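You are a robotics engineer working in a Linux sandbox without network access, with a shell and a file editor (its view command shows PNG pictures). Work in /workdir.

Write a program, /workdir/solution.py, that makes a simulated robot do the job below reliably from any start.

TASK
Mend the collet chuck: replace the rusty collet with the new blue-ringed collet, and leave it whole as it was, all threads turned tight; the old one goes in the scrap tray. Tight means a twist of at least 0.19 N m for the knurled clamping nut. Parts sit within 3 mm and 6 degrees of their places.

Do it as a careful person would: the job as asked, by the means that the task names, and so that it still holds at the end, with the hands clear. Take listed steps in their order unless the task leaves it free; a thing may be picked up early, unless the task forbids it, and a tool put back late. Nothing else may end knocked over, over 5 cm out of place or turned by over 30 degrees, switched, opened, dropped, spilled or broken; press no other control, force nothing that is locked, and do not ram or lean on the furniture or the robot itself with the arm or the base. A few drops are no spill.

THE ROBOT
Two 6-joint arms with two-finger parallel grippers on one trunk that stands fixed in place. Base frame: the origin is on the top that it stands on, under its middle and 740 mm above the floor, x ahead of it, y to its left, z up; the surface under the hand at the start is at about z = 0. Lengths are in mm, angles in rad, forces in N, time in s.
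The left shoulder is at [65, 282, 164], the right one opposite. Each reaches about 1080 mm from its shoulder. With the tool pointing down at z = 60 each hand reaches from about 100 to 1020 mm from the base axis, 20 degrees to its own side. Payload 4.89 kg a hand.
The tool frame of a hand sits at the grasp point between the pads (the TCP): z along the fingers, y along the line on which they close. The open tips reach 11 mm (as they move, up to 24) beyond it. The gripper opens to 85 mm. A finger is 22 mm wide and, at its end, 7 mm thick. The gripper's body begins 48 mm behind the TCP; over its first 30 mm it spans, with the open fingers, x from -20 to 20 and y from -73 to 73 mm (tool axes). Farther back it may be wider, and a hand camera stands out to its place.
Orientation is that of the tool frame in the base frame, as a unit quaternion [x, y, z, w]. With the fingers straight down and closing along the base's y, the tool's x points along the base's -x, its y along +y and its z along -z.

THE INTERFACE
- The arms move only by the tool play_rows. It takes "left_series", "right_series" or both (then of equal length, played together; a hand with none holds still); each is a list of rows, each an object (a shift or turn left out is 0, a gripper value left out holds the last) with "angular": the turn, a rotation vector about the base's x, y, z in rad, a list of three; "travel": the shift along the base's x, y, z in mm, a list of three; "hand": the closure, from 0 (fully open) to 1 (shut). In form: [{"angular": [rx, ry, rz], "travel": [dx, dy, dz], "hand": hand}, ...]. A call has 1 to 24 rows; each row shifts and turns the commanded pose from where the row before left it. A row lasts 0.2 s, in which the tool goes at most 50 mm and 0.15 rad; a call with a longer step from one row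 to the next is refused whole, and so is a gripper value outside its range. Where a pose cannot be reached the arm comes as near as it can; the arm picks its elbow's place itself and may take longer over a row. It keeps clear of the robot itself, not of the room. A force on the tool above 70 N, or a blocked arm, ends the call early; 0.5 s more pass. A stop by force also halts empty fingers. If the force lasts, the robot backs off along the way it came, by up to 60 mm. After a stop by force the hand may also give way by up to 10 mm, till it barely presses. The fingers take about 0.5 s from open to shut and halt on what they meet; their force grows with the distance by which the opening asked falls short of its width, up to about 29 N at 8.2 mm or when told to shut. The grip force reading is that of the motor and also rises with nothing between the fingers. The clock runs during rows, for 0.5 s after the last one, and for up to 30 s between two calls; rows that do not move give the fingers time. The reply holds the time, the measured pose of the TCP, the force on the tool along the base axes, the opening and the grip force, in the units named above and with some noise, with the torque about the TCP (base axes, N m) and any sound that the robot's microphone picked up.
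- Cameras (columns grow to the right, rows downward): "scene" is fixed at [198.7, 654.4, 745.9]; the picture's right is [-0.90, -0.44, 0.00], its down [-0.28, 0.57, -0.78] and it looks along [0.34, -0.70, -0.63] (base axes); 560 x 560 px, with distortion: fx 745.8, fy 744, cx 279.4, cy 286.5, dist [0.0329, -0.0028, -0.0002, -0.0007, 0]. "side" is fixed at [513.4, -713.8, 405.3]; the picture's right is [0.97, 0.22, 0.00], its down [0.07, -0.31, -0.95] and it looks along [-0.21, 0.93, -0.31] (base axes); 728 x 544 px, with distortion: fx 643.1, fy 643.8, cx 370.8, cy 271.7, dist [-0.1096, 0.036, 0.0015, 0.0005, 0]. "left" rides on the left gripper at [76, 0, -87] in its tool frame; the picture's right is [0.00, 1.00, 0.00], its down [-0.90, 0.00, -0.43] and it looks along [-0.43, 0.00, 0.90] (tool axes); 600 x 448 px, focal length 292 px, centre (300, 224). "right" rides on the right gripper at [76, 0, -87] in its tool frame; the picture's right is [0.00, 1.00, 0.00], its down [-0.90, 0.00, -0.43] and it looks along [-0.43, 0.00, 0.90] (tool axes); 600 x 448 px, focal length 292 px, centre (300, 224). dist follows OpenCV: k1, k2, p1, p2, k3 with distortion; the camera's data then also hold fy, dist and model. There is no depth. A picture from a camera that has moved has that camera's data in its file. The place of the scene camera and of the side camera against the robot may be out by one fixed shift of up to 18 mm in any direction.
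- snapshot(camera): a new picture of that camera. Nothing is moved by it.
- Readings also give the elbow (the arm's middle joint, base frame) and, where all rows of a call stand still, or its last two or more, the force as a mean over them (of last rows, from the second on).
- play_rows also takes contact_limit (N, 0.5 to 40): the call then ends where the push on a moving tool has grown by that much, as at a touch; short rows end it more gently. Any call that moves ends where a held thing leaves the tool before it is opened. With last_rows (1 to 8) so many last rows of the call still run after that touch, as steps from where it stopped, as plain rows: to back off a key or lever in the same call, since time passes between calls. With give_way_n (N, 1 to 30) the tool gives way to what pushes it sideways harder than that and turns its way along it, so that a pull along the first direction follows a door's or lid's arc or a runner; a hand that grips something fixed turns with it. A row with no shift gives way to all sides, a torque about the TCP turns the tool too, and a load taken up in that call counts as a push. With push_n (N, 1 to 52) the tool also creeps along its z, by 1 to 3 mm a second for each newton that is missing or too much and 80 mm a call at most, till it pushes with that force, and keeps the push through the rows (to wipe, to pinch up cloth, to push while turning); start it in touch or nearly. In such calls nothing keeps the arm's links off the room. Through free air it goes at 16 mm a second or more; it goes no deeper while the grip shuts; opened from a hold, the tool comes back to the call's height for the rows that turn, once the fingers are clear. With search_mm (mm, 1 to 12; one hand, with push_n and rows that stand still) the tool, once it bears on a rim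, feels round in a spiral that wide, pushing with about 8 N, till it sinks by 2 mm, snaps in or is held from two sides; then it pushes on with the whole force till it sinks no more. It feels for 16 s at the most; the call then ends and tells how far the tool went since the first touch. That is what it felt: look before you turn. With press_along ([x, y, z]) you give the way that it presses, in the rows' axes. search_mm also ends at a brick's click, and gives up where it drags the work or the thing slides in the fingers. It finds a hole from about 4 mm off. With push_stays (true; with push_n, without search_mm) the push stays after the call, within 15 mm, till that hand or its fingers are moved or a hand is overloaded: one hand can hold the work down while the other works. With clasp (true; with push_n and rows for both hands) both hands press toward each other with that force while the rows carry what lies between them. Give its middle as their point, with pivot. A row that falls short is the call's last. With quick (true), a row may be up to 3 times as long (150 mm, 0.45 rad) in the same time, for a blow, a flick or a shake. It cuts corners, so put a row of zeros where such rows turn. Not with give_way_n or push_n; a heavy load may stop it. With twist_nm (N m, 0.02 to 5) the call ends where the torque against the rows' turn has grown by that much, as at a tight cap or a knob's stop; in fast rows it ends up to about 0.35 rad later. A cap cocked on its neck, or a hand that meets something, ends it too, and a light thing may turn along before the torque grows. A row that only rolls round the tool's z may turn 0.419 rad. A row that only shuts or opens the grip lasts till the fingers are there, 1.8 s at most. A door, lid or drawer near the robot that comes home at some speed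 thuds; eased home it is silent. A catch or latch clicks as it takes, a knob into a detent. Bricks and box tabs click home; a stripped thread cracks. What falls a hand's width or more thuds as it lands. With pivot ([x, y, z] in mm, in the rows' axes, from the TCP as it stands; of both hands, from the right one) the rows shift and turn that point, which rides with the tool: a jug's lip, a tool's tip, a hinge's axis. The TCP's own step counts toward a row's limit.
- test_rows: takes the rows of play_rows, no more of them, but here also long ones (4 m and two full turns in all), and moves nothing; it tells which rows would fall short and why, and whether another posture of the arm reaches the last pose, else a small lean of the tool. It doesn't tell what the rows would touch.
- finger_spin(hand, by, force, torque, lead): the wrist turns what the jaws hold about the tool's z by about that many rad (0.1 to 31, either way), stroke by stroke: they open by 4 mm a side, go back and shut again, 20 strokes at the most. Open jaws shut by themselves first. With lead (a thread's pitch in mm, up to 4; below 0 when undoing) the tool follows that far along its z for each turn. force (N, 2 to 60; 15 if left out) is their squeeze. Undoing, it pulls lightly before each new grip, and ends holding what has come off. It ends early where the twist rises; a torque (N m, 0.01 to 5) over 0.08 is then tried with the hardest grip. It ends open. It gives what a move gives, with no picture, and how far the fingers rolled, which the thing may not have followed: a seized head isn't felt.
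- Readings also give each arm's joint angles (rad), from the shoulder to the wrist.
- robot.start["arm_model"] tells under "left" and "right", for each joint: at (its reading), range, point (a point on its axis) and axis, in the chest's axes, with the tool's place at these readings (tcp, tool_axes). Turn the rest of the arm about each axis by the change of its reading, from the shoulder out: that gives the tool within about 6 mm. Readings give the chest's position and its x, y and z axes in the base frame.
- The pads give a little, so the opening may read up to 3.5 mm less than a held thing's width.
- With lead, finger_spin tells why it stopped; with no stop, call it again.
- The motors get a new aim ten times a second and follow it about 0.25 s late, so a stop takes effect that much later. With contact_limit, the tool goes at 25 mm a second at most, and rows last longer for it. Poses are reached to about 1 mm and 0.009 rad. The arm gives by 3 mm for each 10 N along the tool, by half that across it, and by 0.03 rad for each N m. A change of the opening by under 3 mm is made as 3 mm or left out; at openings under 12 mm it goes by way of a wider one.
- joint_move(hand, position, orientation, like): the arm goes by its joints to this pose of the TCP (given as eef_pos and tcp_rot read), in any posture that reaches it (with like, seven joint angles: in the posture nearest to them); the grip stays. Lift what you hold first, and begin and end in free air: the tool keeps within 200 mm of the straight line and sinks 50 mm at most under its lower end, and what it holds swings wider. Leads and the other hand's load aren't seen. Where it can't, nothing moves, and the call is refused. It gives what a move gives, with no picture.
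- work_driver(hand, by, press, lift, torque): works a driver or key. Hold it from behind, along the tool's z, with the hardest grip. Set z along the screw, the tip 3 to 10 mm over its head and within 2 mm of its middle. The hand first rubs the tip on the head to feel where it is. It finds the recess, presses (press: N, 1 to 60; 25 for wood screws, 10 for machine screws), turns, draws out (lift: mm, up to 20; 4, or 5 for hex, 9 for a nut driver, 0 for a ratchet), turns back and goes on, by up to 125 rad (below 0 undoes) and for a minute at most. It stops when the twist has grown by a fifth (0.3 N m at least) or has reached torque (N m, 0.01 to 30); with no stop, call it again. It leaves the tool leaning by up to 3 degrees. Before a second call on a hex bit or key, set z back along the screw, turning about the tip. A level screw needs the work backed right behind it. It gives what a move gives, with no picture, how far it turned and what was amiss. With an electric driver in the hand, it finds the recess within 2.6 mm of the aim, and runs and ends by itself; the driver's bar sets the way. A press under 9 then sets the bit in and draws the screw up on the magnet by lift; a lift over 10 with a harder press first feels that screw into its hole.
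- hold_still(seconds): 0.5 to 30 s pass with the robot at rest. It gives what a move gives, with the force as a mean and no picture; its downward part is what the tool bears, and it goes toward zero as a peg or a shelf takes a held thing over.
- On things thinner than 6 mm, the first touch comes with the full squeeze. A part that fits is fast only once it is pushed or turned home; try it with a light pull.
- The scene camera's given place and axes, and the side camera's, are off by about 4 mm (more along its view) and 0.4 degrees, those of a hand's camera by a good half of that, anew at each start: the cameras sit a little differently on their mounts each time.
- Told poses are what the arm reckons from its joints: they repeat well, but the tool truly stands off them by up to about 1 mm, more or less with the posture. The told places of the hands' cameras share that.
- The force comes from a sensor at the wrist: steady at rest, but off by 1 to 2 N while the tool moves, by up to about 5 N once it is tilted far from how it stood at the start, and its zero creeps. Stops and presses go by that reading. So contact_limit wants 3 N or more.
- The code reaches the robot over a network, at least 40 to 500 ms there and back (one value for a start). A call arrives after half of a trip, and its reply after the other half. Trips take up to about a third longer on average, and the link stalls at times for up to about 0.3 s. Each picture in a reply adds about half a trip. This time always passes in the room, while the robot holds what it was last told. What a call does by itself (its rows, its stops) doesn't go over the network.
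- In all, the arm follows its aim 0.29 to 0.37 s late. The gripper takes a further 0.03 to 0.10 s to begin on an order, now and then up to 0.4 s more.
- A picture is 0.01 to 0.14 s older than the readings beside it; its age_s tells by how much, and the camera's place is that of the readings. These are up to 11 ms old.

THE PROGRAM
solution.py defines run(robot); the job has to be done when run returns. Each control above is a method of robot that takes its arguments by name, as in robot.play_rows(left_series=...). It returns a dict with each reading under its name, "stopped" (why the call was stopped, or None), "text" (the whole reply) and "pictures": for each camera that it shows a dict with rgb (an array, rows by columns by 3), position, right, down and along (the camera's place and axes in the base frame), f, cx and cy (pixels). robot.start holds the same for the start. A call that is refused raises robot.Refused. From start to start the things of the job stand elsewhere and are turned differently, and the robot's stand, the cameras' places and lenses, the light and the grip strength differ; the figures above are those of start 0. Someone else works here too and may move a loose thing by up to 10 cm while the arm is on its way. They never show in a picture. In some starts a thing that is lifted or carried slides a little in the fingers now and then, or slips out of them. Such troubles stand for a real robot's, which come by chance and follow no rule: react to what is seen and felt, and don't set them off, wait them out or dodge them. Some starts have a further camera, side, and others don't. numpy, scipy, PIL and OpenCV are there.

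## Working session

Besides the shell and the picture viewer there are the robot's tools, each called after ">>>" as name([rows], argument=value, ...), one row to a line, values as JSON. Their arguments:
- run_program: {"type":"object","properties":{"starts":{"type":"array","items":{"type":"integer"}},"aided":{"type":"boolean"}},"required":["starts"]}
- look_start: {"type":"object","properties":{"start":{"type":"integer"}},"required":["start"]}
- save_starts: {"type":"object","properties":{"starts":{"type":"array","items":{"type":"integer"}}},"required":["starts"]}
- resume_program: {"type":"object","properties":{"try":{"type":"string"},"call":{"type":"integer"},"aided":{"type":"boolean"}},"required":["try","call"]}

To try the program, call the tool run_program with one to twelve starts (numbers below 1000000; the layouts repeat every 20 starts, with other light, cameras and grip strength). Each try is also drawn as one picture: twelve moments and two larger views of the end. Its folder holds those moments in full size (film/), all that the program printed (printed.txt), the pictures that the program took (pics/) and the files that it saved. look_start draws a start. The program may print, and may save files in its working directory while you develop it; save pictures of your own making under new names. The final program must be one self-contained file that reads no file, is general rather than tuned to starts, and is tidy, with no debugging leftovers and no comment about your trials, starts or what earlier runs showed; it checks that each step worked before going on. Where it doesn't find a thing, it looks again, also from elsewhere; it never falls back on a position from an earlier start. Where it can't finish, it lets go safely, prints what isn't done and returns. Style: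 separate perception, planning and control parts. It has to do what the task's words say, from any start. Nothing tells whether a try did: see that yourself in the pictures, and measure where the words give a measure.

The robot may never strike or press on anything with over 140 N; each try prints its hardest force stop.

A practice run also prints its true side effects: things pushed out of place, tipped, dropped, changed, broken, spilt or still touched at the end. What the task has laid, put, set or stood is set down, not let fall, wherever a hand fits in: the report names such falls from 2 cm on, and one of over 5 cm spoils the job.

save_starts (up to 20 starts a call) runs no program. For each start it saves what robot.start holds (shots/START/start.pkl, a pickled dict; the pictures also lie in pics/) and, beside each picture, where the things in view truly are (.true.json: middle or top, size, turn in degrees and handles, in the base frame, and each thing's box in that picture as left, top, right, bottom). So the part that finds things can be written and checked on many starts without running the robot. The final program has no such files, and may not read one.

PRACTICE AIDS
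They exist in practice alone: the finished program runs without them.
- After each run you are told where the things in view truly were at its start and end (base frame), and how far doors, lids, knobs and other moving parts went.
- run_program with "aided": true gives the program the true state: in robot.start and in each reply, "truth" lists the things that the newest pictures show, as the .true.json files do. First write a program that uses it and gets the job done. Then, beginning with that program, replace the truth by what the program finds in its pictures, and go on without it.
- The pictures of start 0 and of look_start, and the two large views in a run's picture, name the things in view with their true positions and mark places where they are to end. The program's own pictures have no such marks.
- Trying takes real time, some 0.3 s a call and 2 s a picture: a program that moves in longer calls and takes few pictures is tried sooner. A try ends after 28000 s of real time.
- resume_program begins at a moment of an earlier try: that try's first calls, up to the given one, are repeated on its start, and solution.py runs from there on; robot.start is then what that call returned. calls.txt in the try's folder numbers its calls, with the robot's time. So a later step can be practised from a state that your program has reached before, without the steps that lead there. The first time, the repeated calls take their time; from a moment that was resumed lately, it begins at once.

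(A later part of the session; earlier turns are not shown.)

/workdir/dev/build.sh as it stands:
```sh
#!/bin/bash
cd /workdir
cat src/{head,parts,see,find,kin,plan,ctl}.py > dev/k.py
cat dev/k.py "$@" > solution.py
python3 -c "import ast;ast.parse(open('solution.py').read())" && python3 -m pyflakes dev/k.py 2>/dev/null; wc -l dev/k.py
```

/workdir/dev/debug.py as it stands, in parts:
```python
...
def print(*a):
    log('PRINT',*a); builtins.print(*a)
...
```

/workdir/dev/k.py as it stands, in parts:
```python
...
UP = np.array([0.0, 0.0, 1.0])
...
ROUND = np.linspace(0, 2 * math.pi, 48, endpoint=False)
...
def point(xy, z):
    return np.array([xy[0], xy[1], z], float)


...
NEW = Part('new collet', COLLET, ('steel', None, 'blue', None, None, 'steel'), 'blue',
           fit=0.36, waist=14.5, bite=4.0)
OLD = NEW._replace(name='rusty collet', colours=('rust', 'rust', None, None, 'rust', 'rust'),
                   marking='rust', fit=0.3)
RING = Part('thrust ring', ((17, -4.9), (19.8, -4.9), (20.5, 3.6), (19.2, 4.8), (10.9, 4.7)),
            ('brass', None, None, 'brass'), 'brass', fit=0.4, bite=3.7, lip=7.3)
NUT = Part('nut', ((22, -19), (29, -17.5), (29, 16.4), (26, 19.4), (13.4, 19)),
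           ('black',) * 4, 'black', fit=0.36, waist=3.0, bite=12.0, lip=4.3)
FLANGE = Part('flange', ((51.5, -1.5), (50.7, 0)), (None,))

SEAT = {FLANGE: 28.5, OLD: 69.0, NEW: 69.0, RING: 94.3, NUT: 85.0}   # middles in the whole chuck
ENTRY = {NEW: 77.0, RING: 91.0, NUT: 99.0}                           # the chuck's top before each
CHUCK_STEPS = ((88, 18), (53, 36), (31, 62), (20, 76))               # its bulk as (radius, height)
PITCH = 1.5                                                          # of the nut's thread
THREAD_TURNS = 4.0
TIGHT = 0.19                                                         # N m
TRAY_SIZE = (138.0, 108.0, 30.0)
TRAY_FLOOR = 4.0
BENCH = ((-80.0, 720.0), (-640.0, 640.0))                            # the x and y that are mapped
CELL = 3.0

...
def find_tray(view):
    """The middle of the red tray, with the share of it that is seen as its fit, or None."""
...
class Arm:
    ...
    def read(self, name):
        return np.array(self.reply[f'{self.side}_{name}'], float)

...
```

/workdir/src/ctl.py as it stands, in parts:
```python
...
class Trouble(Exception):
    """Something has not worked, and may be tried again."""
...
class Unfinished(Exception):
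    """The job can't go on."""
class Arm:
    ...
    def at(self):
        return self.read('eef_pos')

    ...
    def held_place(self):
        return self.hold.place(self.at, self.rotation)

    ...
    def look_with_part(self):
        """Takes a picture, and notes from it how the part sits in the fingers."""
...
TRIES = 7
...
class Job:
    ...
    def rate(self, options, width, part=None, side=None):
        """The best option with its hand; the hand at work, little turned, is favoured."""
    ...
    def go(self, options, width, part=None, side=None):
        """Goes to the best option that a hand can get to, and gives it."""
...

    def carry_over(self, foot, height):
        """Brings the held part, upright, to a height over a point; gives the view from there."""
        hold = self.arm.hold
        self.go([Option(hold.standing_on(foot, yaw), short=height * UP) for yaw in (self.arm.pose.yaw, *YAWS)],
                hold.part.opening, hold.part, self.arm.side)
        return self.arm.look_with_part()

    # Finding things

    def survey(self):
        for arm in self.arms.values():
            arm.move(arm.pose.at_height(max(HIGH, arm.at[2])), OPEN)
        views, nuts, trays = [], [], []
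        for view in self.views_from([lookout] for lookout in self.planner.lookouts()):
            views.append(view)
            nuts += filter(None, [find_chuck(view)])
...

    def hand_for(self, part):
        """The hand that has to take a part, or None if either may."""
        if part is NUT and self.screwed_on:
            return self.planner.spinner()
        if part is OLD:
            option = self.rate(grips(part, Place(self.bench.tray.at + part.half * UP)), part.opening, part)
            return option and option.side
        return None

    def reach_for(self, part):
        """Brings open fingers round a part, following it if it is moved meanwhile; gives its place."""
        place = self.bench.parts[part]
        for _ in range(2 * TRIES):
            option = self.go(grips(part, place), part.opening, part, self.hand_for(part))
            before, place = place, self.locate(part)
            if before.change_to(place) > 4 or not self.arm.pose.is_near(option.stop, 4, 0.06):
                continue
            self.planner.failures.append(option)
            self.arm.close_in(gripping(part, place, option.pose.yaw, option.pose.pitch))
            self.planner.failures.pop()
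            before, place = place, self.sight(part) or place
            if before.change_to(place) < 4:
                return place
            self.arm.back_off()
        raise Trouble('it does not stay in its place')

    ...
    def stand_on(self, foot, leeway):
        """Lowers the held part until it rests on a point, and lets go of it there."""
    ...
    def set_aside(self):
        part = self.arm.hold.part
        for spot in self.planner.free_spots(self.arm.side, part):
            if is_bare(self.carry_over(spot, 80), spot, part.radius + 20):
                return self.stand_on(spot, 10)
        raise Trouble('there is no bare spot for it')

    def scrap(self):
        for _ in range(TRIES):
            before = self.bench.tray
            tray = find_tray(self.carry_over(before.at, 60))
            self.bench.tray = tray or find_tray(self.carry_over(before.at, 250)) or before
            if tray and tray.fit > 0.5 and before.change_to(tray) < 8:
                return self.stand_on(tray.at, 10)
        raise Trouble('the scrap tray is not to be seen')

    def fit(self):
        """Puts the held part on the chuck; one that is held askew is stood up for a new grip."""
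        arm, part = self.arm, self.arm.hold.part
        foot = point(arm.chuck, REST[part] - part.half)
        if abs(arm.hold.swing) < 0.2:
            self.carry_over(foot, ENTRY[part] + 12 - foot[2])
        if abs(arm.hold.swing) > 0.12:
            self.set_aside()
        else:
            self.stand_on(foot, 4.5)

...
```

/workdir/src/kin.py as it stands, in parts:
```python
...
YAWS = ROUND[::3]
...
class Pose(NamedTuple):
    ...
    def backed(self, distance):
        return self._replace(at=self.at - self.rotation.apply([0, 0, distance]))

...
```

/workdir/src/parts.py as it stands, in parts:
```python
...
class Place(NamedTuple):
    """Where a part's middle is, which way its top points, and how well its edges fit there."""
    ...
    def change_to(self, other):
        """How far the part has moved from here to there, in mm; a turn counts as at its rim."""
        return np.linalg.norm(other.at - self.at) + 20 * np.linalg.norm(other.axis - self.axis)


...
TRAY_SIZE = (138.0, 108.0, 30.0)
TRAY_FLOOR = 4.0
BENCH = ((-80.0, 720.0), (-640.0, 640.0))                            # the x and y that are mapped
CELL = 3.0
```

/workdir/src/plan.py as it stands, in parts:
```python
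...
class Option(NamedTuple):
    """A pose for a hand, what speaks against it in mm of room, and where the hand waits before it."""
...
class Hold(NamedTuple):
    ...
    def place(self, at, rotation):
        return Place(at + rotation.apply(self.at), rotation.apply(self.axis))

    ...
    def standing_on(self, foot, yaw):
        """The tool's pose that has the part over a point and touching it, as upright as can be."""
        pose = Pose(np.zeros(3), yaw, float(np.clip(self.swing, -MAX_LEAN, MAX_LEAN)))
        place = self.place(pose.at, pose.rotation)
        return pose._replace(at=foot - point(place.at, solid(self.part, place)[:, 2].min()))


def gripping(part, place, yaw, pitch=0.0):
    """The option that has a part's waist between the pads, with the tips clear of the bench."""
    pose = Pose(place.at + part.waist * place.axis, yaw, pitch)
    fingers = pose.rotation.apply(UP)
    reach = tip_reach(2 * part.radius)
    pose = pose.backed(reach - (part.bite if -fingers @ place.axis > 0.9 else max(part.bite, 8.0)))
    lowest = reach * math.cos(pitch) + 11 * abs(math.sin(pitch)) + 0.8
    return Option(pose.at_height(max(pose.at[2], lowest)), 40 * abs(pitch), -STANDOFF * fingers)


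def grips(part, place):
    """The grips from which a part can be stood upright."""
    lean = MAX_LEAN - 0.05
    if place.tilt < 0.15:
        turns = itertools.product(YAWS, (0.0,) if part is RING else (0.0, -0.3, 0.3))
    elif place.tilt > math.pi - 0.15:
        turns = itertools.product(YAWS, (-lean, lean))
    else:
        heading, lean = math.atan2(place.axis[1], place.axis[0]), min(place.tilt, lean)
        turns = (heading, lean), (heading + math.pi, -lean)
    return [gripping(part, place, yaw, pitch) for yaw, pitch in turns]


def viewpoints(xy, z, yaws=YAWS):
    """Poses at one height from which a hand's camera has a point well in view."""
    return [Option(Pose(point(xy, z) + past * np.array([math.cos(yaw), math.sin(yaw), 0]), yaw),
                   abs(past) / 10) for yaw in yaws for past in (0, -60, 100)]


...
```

>>> run_program(starts=[1,3,4,5,6,7,8,9,10,11,12,13])

```text
start 1: the program crashed; ended at 399 s after 133 calls; force stops 0; side effects: collet new is still touched; picture: runs/015_start1/film.png
truly, at the start (base frame, mm): new blue-ringed collet middle [136.0, 147.0, 22.0], turned -158.0 degrees; brass thrust ring middle [320.0, 50.0, 94.0], turned -90.0 degrees; knurled clamping nut middle [320.0, 50.0, 85.0], turned -90.0 degrees; rusty collet middle [320.0, 50.0, 69.0], turned -90.0 degrees; scrap tray top [291.0, -218.0, 4.0], turned -118.0 degrees; leaflet middle [642.0, 39.0, 133.0], turned -86.0 degrees; scrap tray middle [291.0, -218.0, 15.0], turned -118.0 degrees; new yellow-ringed collet middle [340.0, 364.0, 27.0], turned -90.0 degrees; new green-ringed collet middle [340.0, 236.0, 27.0], turned -90.0 degrees; masking tape middle [660.0, 570.0, 13.0], turned -72.0 degrees
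truly, at the end (base frame, mm): new blue-ringed collet middle [137.0, 147.0, 134.0], turned -157.0 degrees; brass thrust ring middle [227.0, 205.0, 5.0], turned -22.0 degrees; knurled clamping nut middle [191.0, -64.0, 19.0], turned -14.0 degrees; rusty collet middle [292.0, -217.0, 26.0], turned -135.0 degrees; scrap tray top [291.0, -218.0, 4.0], turned -118.0 degrees; new green-ringed collet middle [340.0, 236.0, 27.0], turned -90.0 degrees; new yellow-ringed collet middle [340.0, 364.0, 27.0], turned -90.0 degrees; scrap tray middle [291.0, -218.0, 15.0], turned -118.0 degrees
Done: find the chuck, the scrap tray and the new collet.
Done: take off the nut.
Done: take off the thrust ring.
Done: put the rusty collet in the tray.
Traceback (most recent call last):
  File "solution.py", line 1377, in run
    step()
    ~~~~^^
  File "solution.py", line 1055, in <lambda>
    ('put in the new collet', lambda: self.bring(NEW, self.fit, self.is_seated)),
                                      ~~~~~~~~~~^^^^^^^^^^^^^^^^^^^^^^^^^^^^^^^
  File "solution.py", line 1202, in bring
    put()
    ~~~^^
  File "solution.py", line 1316, in fit
    foot = point(arm.chuck, REST[part] - part.half)
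                            ^^^^
NameError: name 'REST' is not defined

start 3: the program crashed; ended at 404 s after 146 calls; force stops 0; side effects: collet new is still touched; picture: runs/015_start3/film.png
truly, at the start (base frame, mm): new blue-ringed collet middle [264.0, 285.0, 22.0], turned 158.0 degrees; brass thrust ring middle [320.0, 50.0, 94.0], turned -90.0 degrees; knurled clamping nut middle [320.0, 50.0, 85.0], turned -90.0 degrees; scrap tray top [243.0, -128.0, 4.0], turned -103.0 degrees; leaflet middle [565.0, 144.0, 133.0], turned -108.0 degrees; new yellow-ringed collet middle [340.0, 364.0, 27.0], turned -90.0 degrees; new green-ringed collet middle [340.0, 236.0, 27.0], turned -90.0 degrees; scrap tray middle [243.0, -128.0, 15.0], turned -103.0 degrees; masking tape middle [660.0, 570.0, 13.0], turned -72.0 degrees
truly, at the end (base frame, mm): new blue-ringed collet middle [280.0, 380.0, 134.0], turned 158.0 degrees; brass thrust ring middle [226.0, 188.0, 5.0], turned -90.0 degrees; knurled clamping nut middle [154.0, 79.0, 19.0], turned 110.0 degrees; rusty collet middle [243.0, -128.0, 26.0], turned -113.0 degrees; scrap tray top [243.0, -128.0, 4.0], turned -103.0 degrees; new yellow-ringed collet middle [340.0, 364.0, 27.0], turned -90.0 degrees; new green-ringed collet middle [340.0, 236.0, 27.0], turned -90.0 degrees; leaflet middle [565.0, 144.0, 133.0], turned -108.0 degrees
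Done: find the chuck, the scrap tray and the new collet.
Done: take off the nut.
Done: take off the thrust ring.
Done: put the rusty collet in the tray.
Traceback (most recent call last):
  File "solution.py", line 1377, in run
    step()
    ~~~~^^
  File "solution.py", line 1055, in <lambda>
    ('put in the new collet', lambda: self.bring(NEW, self.fit, self.is_seated)),
                                      ~~~~~~~~~~^^^^^^^^^^^^^^^^^^^^^^^^^^^^^^^
  File "solution.py", line 1202, in bring
    put()
    ~~~^^
  File "solution.py", line 1316, in fit
    foot = point(arm.chuck, REST[part] - part.half)
                            ^^^^
NameError: name 'REST' is not defined

start 4: the program crashed; ended at 456 s after 153 calls; force stops 0; side effects: collet new is still touched; picture: runs/015_start4/film.png
truly, at the start (base frame, mm): new blue-ringed collet middle [98.0, 235.0, 22.0], turned -154.0 degrees; brass thrust ring middle [220.0, 100.0, 94.0], turned -90.0 degrees; knurled clamping nut middle [220.0, 100.0, 85.0], turned -90.0 degrees; rusty collet middle [220.0, 100.0, 69.0], turned -90.0 degrees; scrap tray top [204.0, -133.0, 4.0], turned -61.0 degrees; leaflet middle [497.0, 158.0, 133.0], turned -82.0 degrees; new yellow-ringed collet middle [240.0, 414.0, 27.0], turned -90.0 degrees; scrap tray middle [204.0, -133.0, 15.0], turned -61.0 degrees; new green-ringed collet middle [240.0, 286.0, 27.0], turned -90.0 degrees; masking tape middle [560.0, 620.0, 13.0], turned -72.0 degrees
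truly, at the end (base frame, mm): new blue-ringed collet middle [98.0, 235.0, 135.0], turned -154.0 degrees; brass thrust ring middle [317.0, 224.0, 5.0], turned -90.0 degrees; knurled clamping nut middle [335.0, -31.0, 19.0], turned -45.0 degrees; rusty collet middle [205.0, -133.0, 26.0], turned -113.0 degrees; scrap tray top [204.0, -133.0, 4.0], turned -61.0 degrees; new green-ringed collet middle [240.0, 286.0, 27.0], turned -90.0 degrees; new yellow-ringed collet middle [240.0, 414.0, 27.0], turned -90.0 degrees; leaflet middle [497.0, 158.0, 133.0], turned -82.0 degrees; scrap tray middle [204.0, -133.0, 15.0], turned -61.0 degrees
Done: find the chuck, the scrap tray and the new collet.
Done: take off the nut.
Done: take off the thrust ring.
Done: put the rusty collet in the tray.
Traceback (most recent call last):
  File "solution.py", line 1377, in run
    step()
    ~~~~^^
  File "solution.py", line 1055, in <lambda>
    ('put in the new collet', lambda: self.bring(NEW, self.fit, self.is_seated)),
                                      ~~~~~~~~~~^^^^^^^^^^^^^^^^^^^^^^^^^^^^^^^
  File "solution.py", line 1202, in bring
    put()
    ~~~^^
  File "solution.py", line 1316, in fit
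    foot = point(arm.chuck, REST[part] - part.half)
                            ^^^^
NameError: name 'REST' is not defined

start 5: the program crashed; ended at 354 s after 135 calls; force stops 0; side effects: collet new is still touched; picture: runs/015_start5/film.png
truly, at the start (base frame, mm): new blue-ringed collet middle [299.0, 114.0, 22.0], turned -141.0 degrees; brass thrust ring middle [170.0, 0.0, 94.0], turned -90.0 degrees; knurled clamping nut middle [170.0, 0.0, 85.0], turned -90.0 degrees; rusty collet middle [170.0, 0.0, 69.0], turned -90.0 degrees; scrap tray top [63.0, -184.0, 4.0], turned -117.0 degrees; leaflet middle [474.0, -11.0, 133.0], turned -79.0 degrees
truly, at the end (base frame, mm): new blue-ringed collet middle [299.0, 115.0, 134.0], turned -141.0 degrees; brass thrust ring middle [225.0, -262.0, 5.0], turned -113.0 degrees; knurled clamping nut middle [243.0, -154.0, 19.0], turned 27.0 degrees; rusty collet middle [63.0, -183.0, 26.0], turned -112.0 degrees; scrap tray top [63.0, -184.0, 4.0], turned -117.0 degrees; new green-ringed collet middle [190.0, 186.0, 27.0], turned -90.0 degrees; leaflet middle [474.0, -11.0, 133.0], turned -79.0 degrees; new yellow-ringed collet middle [190.0, 314.0, 27.0], turned -90.0 degrees; scrap tray middle [63.0, -184.0, 15.0], turned -117.0 degrees
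Done: find the chuck, the scrap tray and the new collet.
Done: take off the nut.
Done: take off the thrust ring.
Done: put the rusty collet in the tray.
Traceback (most recent call last):
  File "solution.py", line 1377, in run
    step()
    ~~~~^^
  File "solution.py", line 1055, in <lambda>
    ('put in the new collet', lambda: self.bring(NEW, self.fit, self.is_seated)),
                                      ~~~~~~~~~~^^^^^^^^^^^^^^^^^^^^^^^^^^^^^^^
  File "solution.py", line 1202, in bring
    put()
    ~~~^^
  File "solution.py", line 1316, in fit
    foot = point(arm.chuck, REST[part] - part.half)
                            ^^^^
NameError: name 'REST' is not defined

start 6: the program crashed; ended at 418 s after 149 calls; force stops 0; side effects: collet new is still touched; picture: runs/015_start6/film.png
truly, at the start (base frame, mm): new blue-ringed collet middle [344.0, -167.0, 22.0], turned 119.0 degrees; brass thrust ring middle [220.0, -100.0, 94.0], turned -90.0 degrees; knurled clamping nut middle [220.0, -100.0, 85.0], turned -90.0 degrees; rusty collet middle [220.0, -100.0, 69.0], turned -90.0 degrees; scrap tray top [249.0, -386.0, 4.0], turned -98.0 degrees; leaflet middle [535.0, -118.0, 133.0], turned -103.0 degrees; scrap tray middle [249.0, -386.0, 15.0], turned -98.0 degrees; new green-ringed collet middle [240.0, 86.0, 27.0], turned -90.0 degrees
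truly, at the end (base frame, mm): new blue-ringed collet middle [344.0, -166.0, 132.0], turned 120.0 degrees; knurled clamping nut middle [334.0, 26.0, 19.0], turned 25.0 degrees; rusty collet middle [250.0, -386.0, 26.0], turned -90.0 degrees; scrap tray top [249.0, -386.0, 4.0], turned -98.0 degrees; leaflet middle [535.0, -118.0, 133.0], turned -103.0 degrees; scrap tray middle [249.0, -386.0, 15.0], turned -98.0 degrees; new green-ringed collet middle [240.0, 86.0, 27.0], turned -90.0 degrees; new yellow-ringed collet middle [240.0, 214.0, 27.0], turned -90.0 degrees
Done: find the chuck, the scrap tray and the new collet.
Done: take off the nut.
Done: take off the thrust ring.
Done: put the rusty collet in the tray.
Traceback (most recent call last):
  File "solution.py", line 1377, in run
    step()
    ~~~~^^
  File "solution.py", line 1055, in <lambda>
    ('put in the new collet', lambda: self.bring(NEW, self.fit, self.is_seated)),
                                      ~~~~~~~~~~^^^^^^^^^^^^^^^^^^^^^^^^^^^^^^^
  File "solution.py", line 1202, in bring
    put()
    ~~~^^
  File "solution.py", line 1316, in fit
    foot = point(arm.chuck, REST[part] - part.half)
                            ^^^^
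NameError: name 'REST' is not defined

start 7: the program crashed; ended at 395 s after 135 calls; force stops 0; side effects: collet new is still touched; picture: runs/015_start7/film.png
truly, at the start (base frame, mm): new blue-ringed collet middle [402.0, 97.0, 22.0], turned -132.0 degrees; brass thrust ring middle [270.0, -50.0, 94.0], turned -90.0 degrees; knurled clamping nut middle [270.0, -50.0, 85.0], turned -90.0 degrees; scrap tray top [342.0, -255.0, 4.0], turned -112.0 degrees; leaflet middle [593.0, -171.0, 133.0], turned -88.0 degrees; new green-ringed collet middle [290.0, 136.0, 27.0], turned -90.0 degrees; scrap tray middle [342.0, -255.0, 15.0], turned -112.0 degrees; new yellow-ringed collet middle [290.0, 264.0, 27.0], turned -90.0 degrees
truly, at the end (base frame, mm): new blue-ringed collet middle [402.0, 97.0, 133.0], turned -131.0 degrees; brass thrust ring middle [155.0, 79.0, 5.0], turned -90.0 degrees; knurled clamping nut middle [136.0, -155.0, 19.0], turned 2.0 degrees; rusty collet middle [343.0, -256.0, 26.0], turned -90.0 degrees; scrap tray top [342.0, -255.0, 4.0], turned -112.0 degrees; new green-ringed collet middle [290.0, 136.0, 27.0], turned -90.0 degrees; new yellow-ringed collet middle [290.0, 264.0, 27.0], turned -90.0 degrees; leaflet middle [593.0, -171.0, 133.0], turned -88.0 degrees; scrap tray middle [342.0, -255.0, 15.0], turned -112.0 degrees
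Done: find the chuck, the scrap tray and the new collet.
Done: take off the nut.
Done: take off the thrust ring.
Done: put the rusty collet in the tray.
Traceback (most recent call last):
  File "solution.py", line 1377, in run
    step()
    ~~~~^^
  File "solution.py", line 1055, in <lambda>
    ('put in the new collet', lambda: self.bring(NEW, self.fit, self.is_seated)),
                                      ~~~~~~~~~~^^^^^^^^^^^^^^^^^^^^^^^^^^^^^^^
  File "solution.py", line 1202, in bring
    put()
    ~~~^^
  File "solution.py", line 1316, in fit
    foot = point(arm.chuck, REST[part] - part.half)
                            ^^^^
NameError: name 'REST' is not defined

start 8: the program crashed; ended at 378 s after 139 calls; force stops 0; side effects: collet new is still touched; picture: runs/015_start8/film.png
truly, at the start (base frame, mm): new blue-ringed collet middle [209.0, 154.0, 22.0], turned -36.0 degrees; brass thrust ring middle [320.0, -100.0, 94.0], turned -90.0 degrees; knurled clamping nut middle [320.0, -100.0, 85.0], turned -90.0 degrees; rusty collet middle [320.0, -100.0, 69.0], turned -90.0 degrees; scrap tray top [307.0, -278.0, 4.0], turned -86.0 degrees; leaflet middle [585.0, -199.0, 133.0], turned -96.0 degrees; new green-ringed collet middle [340.0, 86.0, 27.0], turned -90.0 degrees; new yellow-ringed collet middle [340.0, 214.0, 27.0], turned -90.0 degrees
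truly, at the end (base frame, mm): new blue-ringed collet middle [243.0, 221.0, 135.0], turned -37.0 degrees; knurled clamping nut middle [191.0, 8.0, 19.0], turned 3.0 degrees; rusty collet middle [308.0, -277.0, 26.0], turned -113.0 degrees; scrap tray top [307.0, -278.0, 4.0], turned -86.0 degrees; new yellow-ringed collet middle [340.0, 214.0, 27.0], turned -90.0 degrees; new green-ringed collet middle [340.0, 86.0, 27.0], turned -90.0 degrees; leaflet middle [585.0, -199.0, 133.0], turned -96.0 degrees
Done: find the chuck, the scrap tray and the new collet.
Done: take off the nut.
Done: take off the thrust ring.
Done: put the rusty collet in the tray.
Traceback (most recent call last):
  File "solution.py", line 1377, in run
    step()
    ~~~~^^
  File "solution.py", line 1055, in <lambda>
    ('put in the new collet', lambda: self.bring(NEW, self.fit, self.is_seated)),
                                      ~~~~~~~~~~^^^^^^^^^^^^^^^^^^^^^^^^^^^^^^^
  File "solution.py", line 1202, in bring
    put()
    ~~~^^
  File "solution.py", line 1316, in fit
    foot = point(arm.chuck, REST[part] - part.half)
                            ^^^^
NameError: name 'REST' is not defined

start 9: the program ran to its end; ended at 576 s after 259 calls; force stops 0; side effects: none; picture: runs/015_start9/film.png
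truly, at the start (base frame, mm): new blue-ringed collet middle [375.0, 50.0, 22.0], turned 42.0 degrees; brass thrust ring middle [270.0, -50.0, 94.0], turned -90.0 degrees; knurled clamping nut middle [270.0, -50.0, 85.0], turned -90.0 degrees; scrap tray top [186.0, -264.0, 4.0], turned -104.0 degrees; new green-ringed collet middle [290.0, 136.0, 27.0], turned -90.0 degrees; leaflet middle [563.0, -133.0, 133.0], turned -85.0 degrees; new yellow-ringed collet middle [290.0, 264.0, 27.0], turned -90.0 degrees
truly, at the end (base frame, mm): new blue-ringed collet middle [375.0, 50.0, 22.0], turned 42.0 degrees; brass thrust ring middle [352.0, -209.0, 5.0], turned -90.0 degrees; knurled clamping nut middle [154.0, 79.0, 19.0], turned 2.0 degrees; rusty collet middle [100.0, -120.0, 22.0], turned -44.0 degrees; scrap tray top [186.0, -264.0, 4.0], turned -104.0 degrees; new yellow-ringed collet middle [290.0, 264.0, 27.0], turned -90.0 degrees; new green-ringed collet middle [290.0, 136.0, 27.0], turned -90.0 degrees; scrap tray middle [186.0, -264.0, 15.0], turned -104.0 degrees
Done: find the chuck, the scrap tray and the new collet.
Done: take off the nut.
Done: take off the thrust ring.
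The rusty collet: no hand can get there.
The rusty collet: no hand can get there.
The rusty collet: no hand can get there.
The rusty collet: no hand can get there.
The rusty collet: no hand can get there.
The rusty collet: no hand can get there.
The rusty collet: no hand can get there.
Stopped: the rusty collet is not in its place after 7 tries. Not done: put the rusty collet in the tray; put in the new collet; put on the thrust ring; put on the nut and tighten it.

start 10: the program crashed; ended at 452 s after 145 calls; force stops 0; side effects: collet new is still touched; picture: runs/015_start10/film.png
truly, at the start (base frame, mm): new blue-ringed collet middle [188.0, 355.0, 22.0], turned 125.0 degrees; brass thrust ring middle [270.0, 100.0, 94.0], turned -90.0 degrees; knurled clamping nut middle [270.0, 100.0, 85.0], turned -90.0 degrees; rusty collet middle [270.0, 100.0, 69.0], turned -90.0 degrees; scrap tray top [382.0, -210.0, 4.0], turned -122.0 degrees; masking tape middle [610.0, 620.0, 13.0], turned -72.0 degrees; leaflet middle [545.0, 160.0, 133.0], turned -100.0 degrees; new yellow-ringed collet middle [290.0, 414.0, 27.0], turned -90.0 degrees; scrap tray middle [382.0, -210.0, 15.0], turned -122.0 degrees; new green-ringed collet middle [290.0, 286.0, 27.0], turned -90.0 degrees
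truly, at the end (base frame, mm): new blue-ringed collet middle [188.0, 355.0, 134.0], turned 125.0 degrees; brass thrust ring middle [101.0, 116.0, 5.0], turned -135.0 degrees; knurled clamping nut middle [226.0, -63.0, 19.0], turned -101.0 degrees; rusty collet middle [383.0, -209.0, 26.0], turned -117.0 degrees; scrap tray top [382.0, -210.0, 4.0], turned -122.0 degrees; new green-ringed collet middle [290.0, 286.0, 27.0], turned -90.0 degrees; new yellow-ringed collet middle [290.0, 414.0, 27.0], turned -90.0 degrees; leaflet middle [545.0, 160.0, 133.0], turned -100.0 degrees
Done: find the chuck, the scrap tray and the new collet.
Done: take off the nut.
Done: take off the thrust ring.
Done: put the rusty collet in the tray.
Traceback (most recent call last):
  File "solution.py", line 1377, in run
    step()
    ~~~~^^
  File "solution.py", line 1055, in <lambda>
    ('put in the new collet', lambda: self.bring(NEW, self.fit, self.is_seated)),
                                      ~~~~~~~~~~^^^^^^^^^^^^^^^^^^^^^^^^^^^^^^^
  File "solution.py", line 1202, in bring
    put()
    ~~~^^
  File "solution.py", line 1316, in fit
    foot = point(arm.chuck, REST[part] - part.half)
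                            ^^^^
NameError: name 'REST' is not defined

start 11: the program crashed; ended at 404 s after 135 calls; force stops 0; side effects: collet new is still touched; picture: runs/015_start11/film.png
truly, at the start (base frame, mm): new blue-ringed collet middle [423.0, 299.0, 22.0], turned 60.0 degrees; brass thrust ring middle [320.0, 50.0, 94.0], turned -90.0 degrees; knurled clamping nut middle [320.0, 50.0, 85.0], turned -90.0 degrees; rusty collet middle [320.0, 50.0, 69.0], turned -90.0 degrees; scrap tray top [241.0, -149.0, 4.0], turned -59.0 degrees; leaflet middle [536.0, 4.0, 133.0], turned -91.0 degrees; masking tape middle [660.0, 570.0, 13.0], turned -72.0 degrees; new yellow-ringed collet middle [340.0, 364.0, 27.0], turned -90.0 degrees; new green-ringed collet middle [340.0, 236.0, 27.0], turned -90.0 degrees
truly, at the end (base frame, mm): new blue-ringed collet middle [423.0, 299.0, 134.0], turned 60.0 degrees; brass thrust ring middle [210.0, 189.0, 5.0], turned -90.0 degrees; knurled clamping nut middle [156.0, 81.0, 19.0], turned 20.0 degrees; rusty collet middle [240.0, -148.0, 26.0], turned -113.0 degrees; scrap tray top [241.0, -149.0, 4.0], turned -59.0 degrees; new green-ringed collet middle [340.0, 236.0, 27.0], turned -90.0 degrees; new yellow-ringed collet middle [340.0, 364.0, 27.0], turned -90.0 degrees; leaflet middle [536.0, 4.0, 133.0], turned -91.0 degrees; masking tape middle [660.0, 570.0, 13.0], turned -72.0 degrees
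Done: find the chuck, the scrap tray and the new collet.
Done: take off the nut.
Done: take off the thrust ring.
Done: put the rusty collet in the tray.
Traceback (most recent call last):
  File "solution.py", line 1377, in run
    step()
    ~~~~^^
  File "solution.py", line 1055, in <lambda>
    ('put in the new collet', lambda: self.bring(NEW, self.fit, self.is_seated)),
                                      ~~~~~~~~~~^^^^^^^^^^^^^^^^^^^^^^^^^^^^^^^
  File "solution.py", line 1202, in bring
    put()
    ~~~^^
  File "solution.py", line 1316, in fit
    foot = point(arm.chuck, REST[part] - part.half)
                            ^^^^
NameError: name 'REST' is not defined

start 12: the program crashed; ended at 344 s after 133 calls; force stops 0; side effects: collet new is still touched; picture: runs/015_start12/film.png
truly, at the start (base frame, mm): new blue-ringed collet middle [433.0, -20.0, 22.0], turned -151.0 degrees; brass thrust ring middle [320.0, 0.0, 94.0], turned -90.0 degrees; knurled clamping nut middle [320.0, 0.0, 85.0], turned -90.0 degrees; rusty collet middle [320.0, 0.0, 69.0], turned -90.0 degrees; scrap tray top [242.0, -298.0, 4.0], turned -69.0 degrees; leaflet middle [640.0, 90.0, 133.0], turned -89.0 degrees; new green-ringed collet middle [340.0, 186.0, 27.0], turned -90.0 degrees; new yellow-ringed collet middle [340.0, 314.0, 27.0], turned -90.0 degrees
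truly, at the end (base frame, mm): new blue-ringed collet middle [433.0, -21.0, 133.0], turned -151.0 degrees; brass thrust ring middle [172.0, -82.0, 5.0], turned -113.0 degrees; knurled clamping nut middle [172.0, 80.0, 19.0], turned 4.0 degrees; rusty collet middle [242.0, -297.0, 26.0], turned -112.0 degrees; scrap tray top [242.0, -298.0, 4.0], turned -69.0 degrees; leaflet middle [640.0, 90.0, 133.0], turned -89.0 degrees; new green-ringed collet middle [340.0, 186.0, 27.0], turned -90.0 degrees; scrap tray middle [242.0, -298.0, 15.0], turned -69.0 degrees; new yellow-ringed collet middle [340.0, 314.0, 27.0], turned -90.0 degrees
Done: find the chuck, the scrap tray and the new collet.
Done: take off the nut.
Done: take off the thrust ring.
Done: put the rusty collet in the tray.
Traceback (most recent call last):
  File "solution.py", line 1377, in run
    step()
    ~~~~^^
  File "solution.py", line 1055, in <lambda>
    ('put in the new collet', lambda: self.bring(NEW, self.fit, self.is_seated)),
                                      ~~~~~~~~~~^^^^^^^^^^^^^^^^^^^^^^^^^^^^^^^
  File "solution.py", line 1202, in bring
    put()
    ~~~^^
  File "solution.py", line 1316, in fit
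    foot = point(arm.chuck, REST[part] - part.half)
                            ^^^^
NameError: name 'REST' is not defined

start 13: the program crashed; ended at 389 s after 135 calls; force stops 0; side effects: collet new is still touched; picture: runs/015_start13/film.png
truly, at the start (base frame, mm): new blue-ringed collet middle [136.0, 20.0, 22.0], turned -32.0 degrees; brass thrust ring middle [270.0, 0.0, 94.0], turned -90.0 degrees; knurled clamping nut middle [270.0, 0.0, 85.0], turned -90.0 degrees; rusty collet middle [270.0, 0.0, 69.0], turned -90.0 degrees; scrap tray top [408.0, -270.0, 4.0], turned -118.0 degrees; leaflet middle [447.0, 110.0, 133.0], turned -88.0 degrees; scrap tray middle [408.0, -270.0, 15.0], turned -118.0 degrees; new green-ringed collet middle [290.0, 186.0, 27.0], turned -90.0 degrees
truly, at the end (base frame, mm): new blue-ringed collet middle [135.0, 21.0, 133.0], turned -32.0 degrees; brass thrust ring middle [137.0, 115.0, 5.0], turned -135.0 degrees; knurled clamping nut middle [263.0, -172.0, 19.0], turned 53.0 degrees; rusty collet middle [409.0, -270.0, 26.0], turned -90.0 degrees; scrap tray top [408.0, -270.0, 4.0], turned -118.0 degrees; new green-ringed collet middle [290.0, 186.0, 27.0], turned -90.0 degrees; leaflet middle [447.0, 110.0, 133.0], turned -88.0 degrees; new yellow-ringed collet middle [290.0, 314.0, 27.0], turned -90.0 degrees; scrap tray middle [408.0, -270.0, 15.0], turned -118.0 degrees
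Done: find the chuck, the scrap tray and the new collet.
Done: take off the nut.
Done: take off the thrust ring.
Done: put the rusty collet in the tray.
Traceback (most recent call last):
  File "solution.py", line 1377, in run
    step()
    ~~~~^^
  File "solution.py", line 1055, in <lambda>
    ('put in the new collet', lambda: self.bring(NEW, self.fit, self.is_seated)),
                                      ~~~~~~~~~~^^^^^^^^^^^^^^^^^^^^^^^^^^^^^^^
  File "solution.py", line 1202, in bring
    put()
    ~~~^^
  File "solution.py", line 1316, in fit
    foot = point(arm.chuck, REST[part] - part.half)
                            ^^^^
NameError: name 'REST' is not defined
```

```bash
cd /workdir && cat > dev/lint.py <<'E'
import sys,dis,builtins,types,re,ast
src=open(sys.argv[1]).read(); g={'__name__':'x'}; code=compile(src,'x','exec'); exec(code,g)
def walk(c):
    for i in dis.get_instructions(c):
        if i.opname=='LOAD_GLOBAL' and i.argval not in g and not hasattr(builtins,i.argval): print('UNDEFINED',i.argval,c.co_name)
    for k in c.co_consts:
        if isinstance(k,types.CodeType): walk(k)
walk(code)
T=ast.parse(src)
names={n.name for n in ast.walk(T) if isinstance(n,(ast.FunctionDef,ast.ClassDef))}|{k for k in g if not k.startswith('__')}
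for n in names:
    if len(re.findall(r'\b'+n+r'\b',src))<2 and n not in('run',): print('unused',n)
stored={n.attr for n in ast.walk(T) if isinstance(n,ast.Attribute) and isinstance(n.ctx,ast.Store)}|names|{n.target.id for n in ast.walk(T) if isinstance(n,ast.AnnAssign)}
for n in ast.walk(T):
    if isinstance(n,ast.Attribute) and ast.unparse(n.value) in('self','self.arm','arm','other','self.bench','self.planner','option','part','place','view','pose','hold','shape','job') and n.attr not in stored and n.attr!='_replace': print('ATTR?',n.attr,n.lineno)
for i,l in enumerate(src.split('\n')):
    if len(l)>112: print('long',i+1,len(l))
E
sed -i 's|^python3 -c.*|python3 dev/lint.py dev/k.py; wc -l dev/k.py|' dev/build.sh
python3 - <<'E'
s=open('/workdir/src/parts.py').read()
a=s.index('SEAT = {'); b=s.index('TIGHT =')
s=s[:a]+'''PITCH = 1.5                                                          # of the nut's thread
THREAD_TURNS = 4.0
SEAT = {FLANGE: 28.5, OLD: 69.0, NEW: 69.0, RING: 94.3, NUT: 85.0}   # middles in the whole chuck
REST = {**SEAT, NUT: SEAT[NUT] + PITCH * THREAD_TURNS}               # and when they are just put on
ENTRY = {NEW: 77.0, RING: 91.0, NUT: 99.0}                           # the chuck's top before that
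CHUCK_STEPS = ((88, 18), (53, 36), (31, 62), (20, 76))               # its bulk as (radius, height)
'''+s[b:]
open('/workdir/src/parts.py','w').write(s)
E
dev/build.sh dev/debug.py; grep -c CANNOT runs/015_*/log.txt | tr '\n' ' '; grep -n -m1 -B14 -A16 CANNOT runs/015_start9/log.txt | cut -c1-170
```

```text
ATTR? sum 431
1384 dev/k.py
runs/015_start1/log.txt:0 runs/015_start10/log.txt:0 runs/015_start11/log.txt:0 runs/015_start12/log.txt:0 runs/015_start13/log.txt:0 runs/015_start3/log.txt:1 runs/015_start4/log.txt:0 runs/015_start5/log.txt:0 runs/015_start6/log.txt:0 runs/015_start7/log.txt:0 runs/015_start8/log.txt:0 runs/015_start9/log.txt:29 105-      find_loose thrust ring [351.3, -208.3, 4.7] tilt 0.00 fit 0.74  col 1.00 (0.3s)
106-PRINT Done: take off the thrust ring.
107-103 l go/travel/move 326.8 [352.0, -209.6, 168.5] -0.79 0.01 F [-0.6, 0.6, 0.1] Tz 0.01 w 60.1  
108-104 l go/travel/move 329.9 [269.8, -48.9, 167.7] -0.78 0.0 F [-0.3, 0.7, 0.8] Tz 0.0 w 60.1  
109-105 l go/travel/move 331.4 [269.5, -48.7, 158.3] -0.78 -0.01 F [-1.0, -0.1, 1.1] Tz 0.01 w 60.1  
110-106   LOOK left
111-      find_on_chuck rusty collet [269.9, -48.6, 68.8] tilt 0.01 fit 0.53 d [0.1, 0.3, -0.2] col 0.98 (0.1s)
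112-107 l reach_for/close_in/move 333.4 [270.0, -48.9, 138.6] -0.79 0.0 F [-0.6, 0.0, 0.9] Tz 0.0 w 60.1  
113-108 l reach_for/close_in/feel_to 335.9 [270.6, -49.2, 103.5] -0.79 0.0 F [-0.9, 0.1, 1.2] Tz 0.02 w 60.1  
114-109   LOOK left
115-      find_on_chuck rusty collet [270.1, -48.6, 69.5] tilt 0.01 fit 0.54 d [0.2, 0.3, 0.5] col 0.96 (0.1s)
116-110 l run/fetch/grip 338.6 [270.2, -49.5, 103.8] -0.79 0.0 F [-2.7, -1.5, 1.0] Tz -0.01 w 32.0  
117-111 l run/fetch/move 341.2 [270.0, -48.8, 167.8] -0.79 0.0 F [-0.6, 0.0, -1.3] Tz 0.0 w 32.0  
118-113 r travel/travel/move 345.9 [274.1, -273.1, 490.3] 0.06 -0.0 F [0.2, -0.4, 0.1] Tz -0.02 w 85.0  
119:114   CANNOT left [ 184. -263.   60.] -1.96 0.0 6
120-115   CANNOT left [ 184. -263.   60.] -1.96 0.0 9
121-116   CANNOT left [ 184. -263.   60.] -1.18 0.0 6
122-117   CANNOT left [ 184. -263.   60.] -1.18 0.0 8
123-118   CANNOT left [ 184. -261.   60.] 1.18 0.0 8
124-119   CANNOT left [ 184. -261.   60.] 1.18 0.0 12
125-120   CANNOT left [ 184. -262.   60.] -0.79 0.0 6
126-121   CANNOT left [ 184. -262.   60.] -0.79 0.0 8
127-122   CANNOT left [ 184. -263.   60.] -1.57 0.0 6
128-123   CANNOT left [ 184. -263.   60.] -1.57 0.0 8
129-124   CANNOT left [ 184. -262.   60.] -2.36 0.0 6
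130-125   CANNOT left [ 184. -262.   60.] -2.36 0.0 10
131-126   CANNOT left [ 184. -262.   60.] -3.93 0.0 9
132-127   CANNOT left [ 184. -262.   60.] -3.93 0.0 13
133-128   CANNOT left [ 183. -262.   60.] -3.53 0.0 8
134-129   CANNOT left [ 183. -262.   60.] -3.53 0.0 12
135-130   CANNOT left [ 184. -261.   60.] 1.57 0.0 8
```

```bash
cd /workdir && python3 - <<'E'
p=open('src/plan.py').read()
p=p.replace('''    pose = pose.backed(reach - (part.bite if -fingers @ place.axis > 0.9 else max(part.bite, 8.0)))
''','''    askew = math.acos(np.clip(-fingers @ place.axis, -1, 1))
    pose = pose.backed(reach - (part.bite - 7 * askew if askew < 0.45 else max(part.bite, 8.0)))
''')
p=p.replace('''        turns = itertools.product(YAWS, (0.0,) if part is RING else (0.0, -0.3, 0.3))
''','''        shallow = part is RING or place.at[2] > 2 * part.half
        turns = itertools.product(YAWS, (0.0, -0.3, 0.3) if shallow else (0.0, -0.3, 0.3, -0.55, 0.55))
''')
p=p.replace('''def viewpoints(''','''def tray_spots(tray):
    """Points on the tray's floor where a collet stands clear of the walls, each with a cost."""
    return [(tray.at, 0.0)] + [(tray.at + TRAY_PLAY * np.array([math.cos(a), math.sin(a), 0]), 4.0)
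                               for a in ROUND[::8]]


def viewpoints(''')
open('src/plan.py','w').write(p)
s=open('src/parts.py').read()
s=s.replace("TRAY_FLOOR = 4.0\n","TRAY_FLOOR = 4.0\nTRAY_PLAY = 20.0                                                     # a collet may stand off its middle\n")
open('src/parts.py','w').write(s)
c=open('src/ctl.py').read()
a=c.index('    def carry_over'); b=c.index('    # Finding things')
c=c[:a]+'''    def carry_over(self, spots, height):
        """Brings the held part, upright, to a height over one of some (spot, cost), and looks."""
        hold = self.arm.hold
        self.go([Option(hold.standing_on(spot, yaw), cost, height * UP)
                 for spot, cost in spots for yaw in (self.arm.pose.yaw, *YAWS)],
                hold.part.opening, hold.part, self.arm.side)
        return self.arm.look_with_part()

'''+c[b:]
a=c.index('    def hand_for'); b=c.index('    def reach_for')
c=c[:a]+'''    def grips_for(self, part, place):
        """The grips from which the part can go on to where it is wanted."""
        options = grips(part, place)
        if part is NUT and self.screwed_on:
            spinner = self.planner.spinner()
            return [option._replace(side=spinner) for option in options if not option.pose.pitch]
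        if part is OLD:
            goal = self.rate([option._replace(cost=option.cost + cost)
                              for spot, cost in tray_spots(self.bench.tray)
                              for option in grips(part, Place(spot + part.half * UP))], part.opening, part)
            if goal is None:
                raise Unfinished('no hand reaches the scrap tray')
            return [option._replace(side=goal.side, cost=200 * abs(option.pose.pitch - goal.pose.pitch))
                    for option in options]
        return options

'''+c[b:]
c=c.replace("self.go(grips(part, place), part.opening, part, self.hand_for(part))","self.go(self.grips_for(part, place), part.opening, part)")
c=c.replace("self.carry_over(spot, 80)","self.carry_over([(spot, 0.0)], 80)").replace("self.carry_over(foot, ENTRY","self.carry_over([(foot, 0.0)], ENTRY")
a=c.index('    def scrap'); b=c.index('    def fit(')
c=c[:a]+'''    def scrap(self):
        """Stands the held part in the tray, following the tray if it is moved meanwhile."""
        height = 60
        for _ in range(TRIES):
            before = self.bench.tray
            tray = find_tray(self.carry_over(tray_spots(before), height))
            self.bench.tray = tray or before
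            if tray and tray.fit > 0.35 and before.change_to(tray) < 8 and height == 60:
                return self.stand_on(point(self.arm.held_place.at, TRAY_FLOOR), 10)
            height = 60 if tray and tray.fit > 0.35 else 200
        raise Trouble('the scrap tray is not to be seen')

'''+c[b:]
open('src/ctl.py','w').write(c)
E
dev/build.sh dev/debug.py
```

```text
ATTR? sum 432
1404 dev/k.py
```

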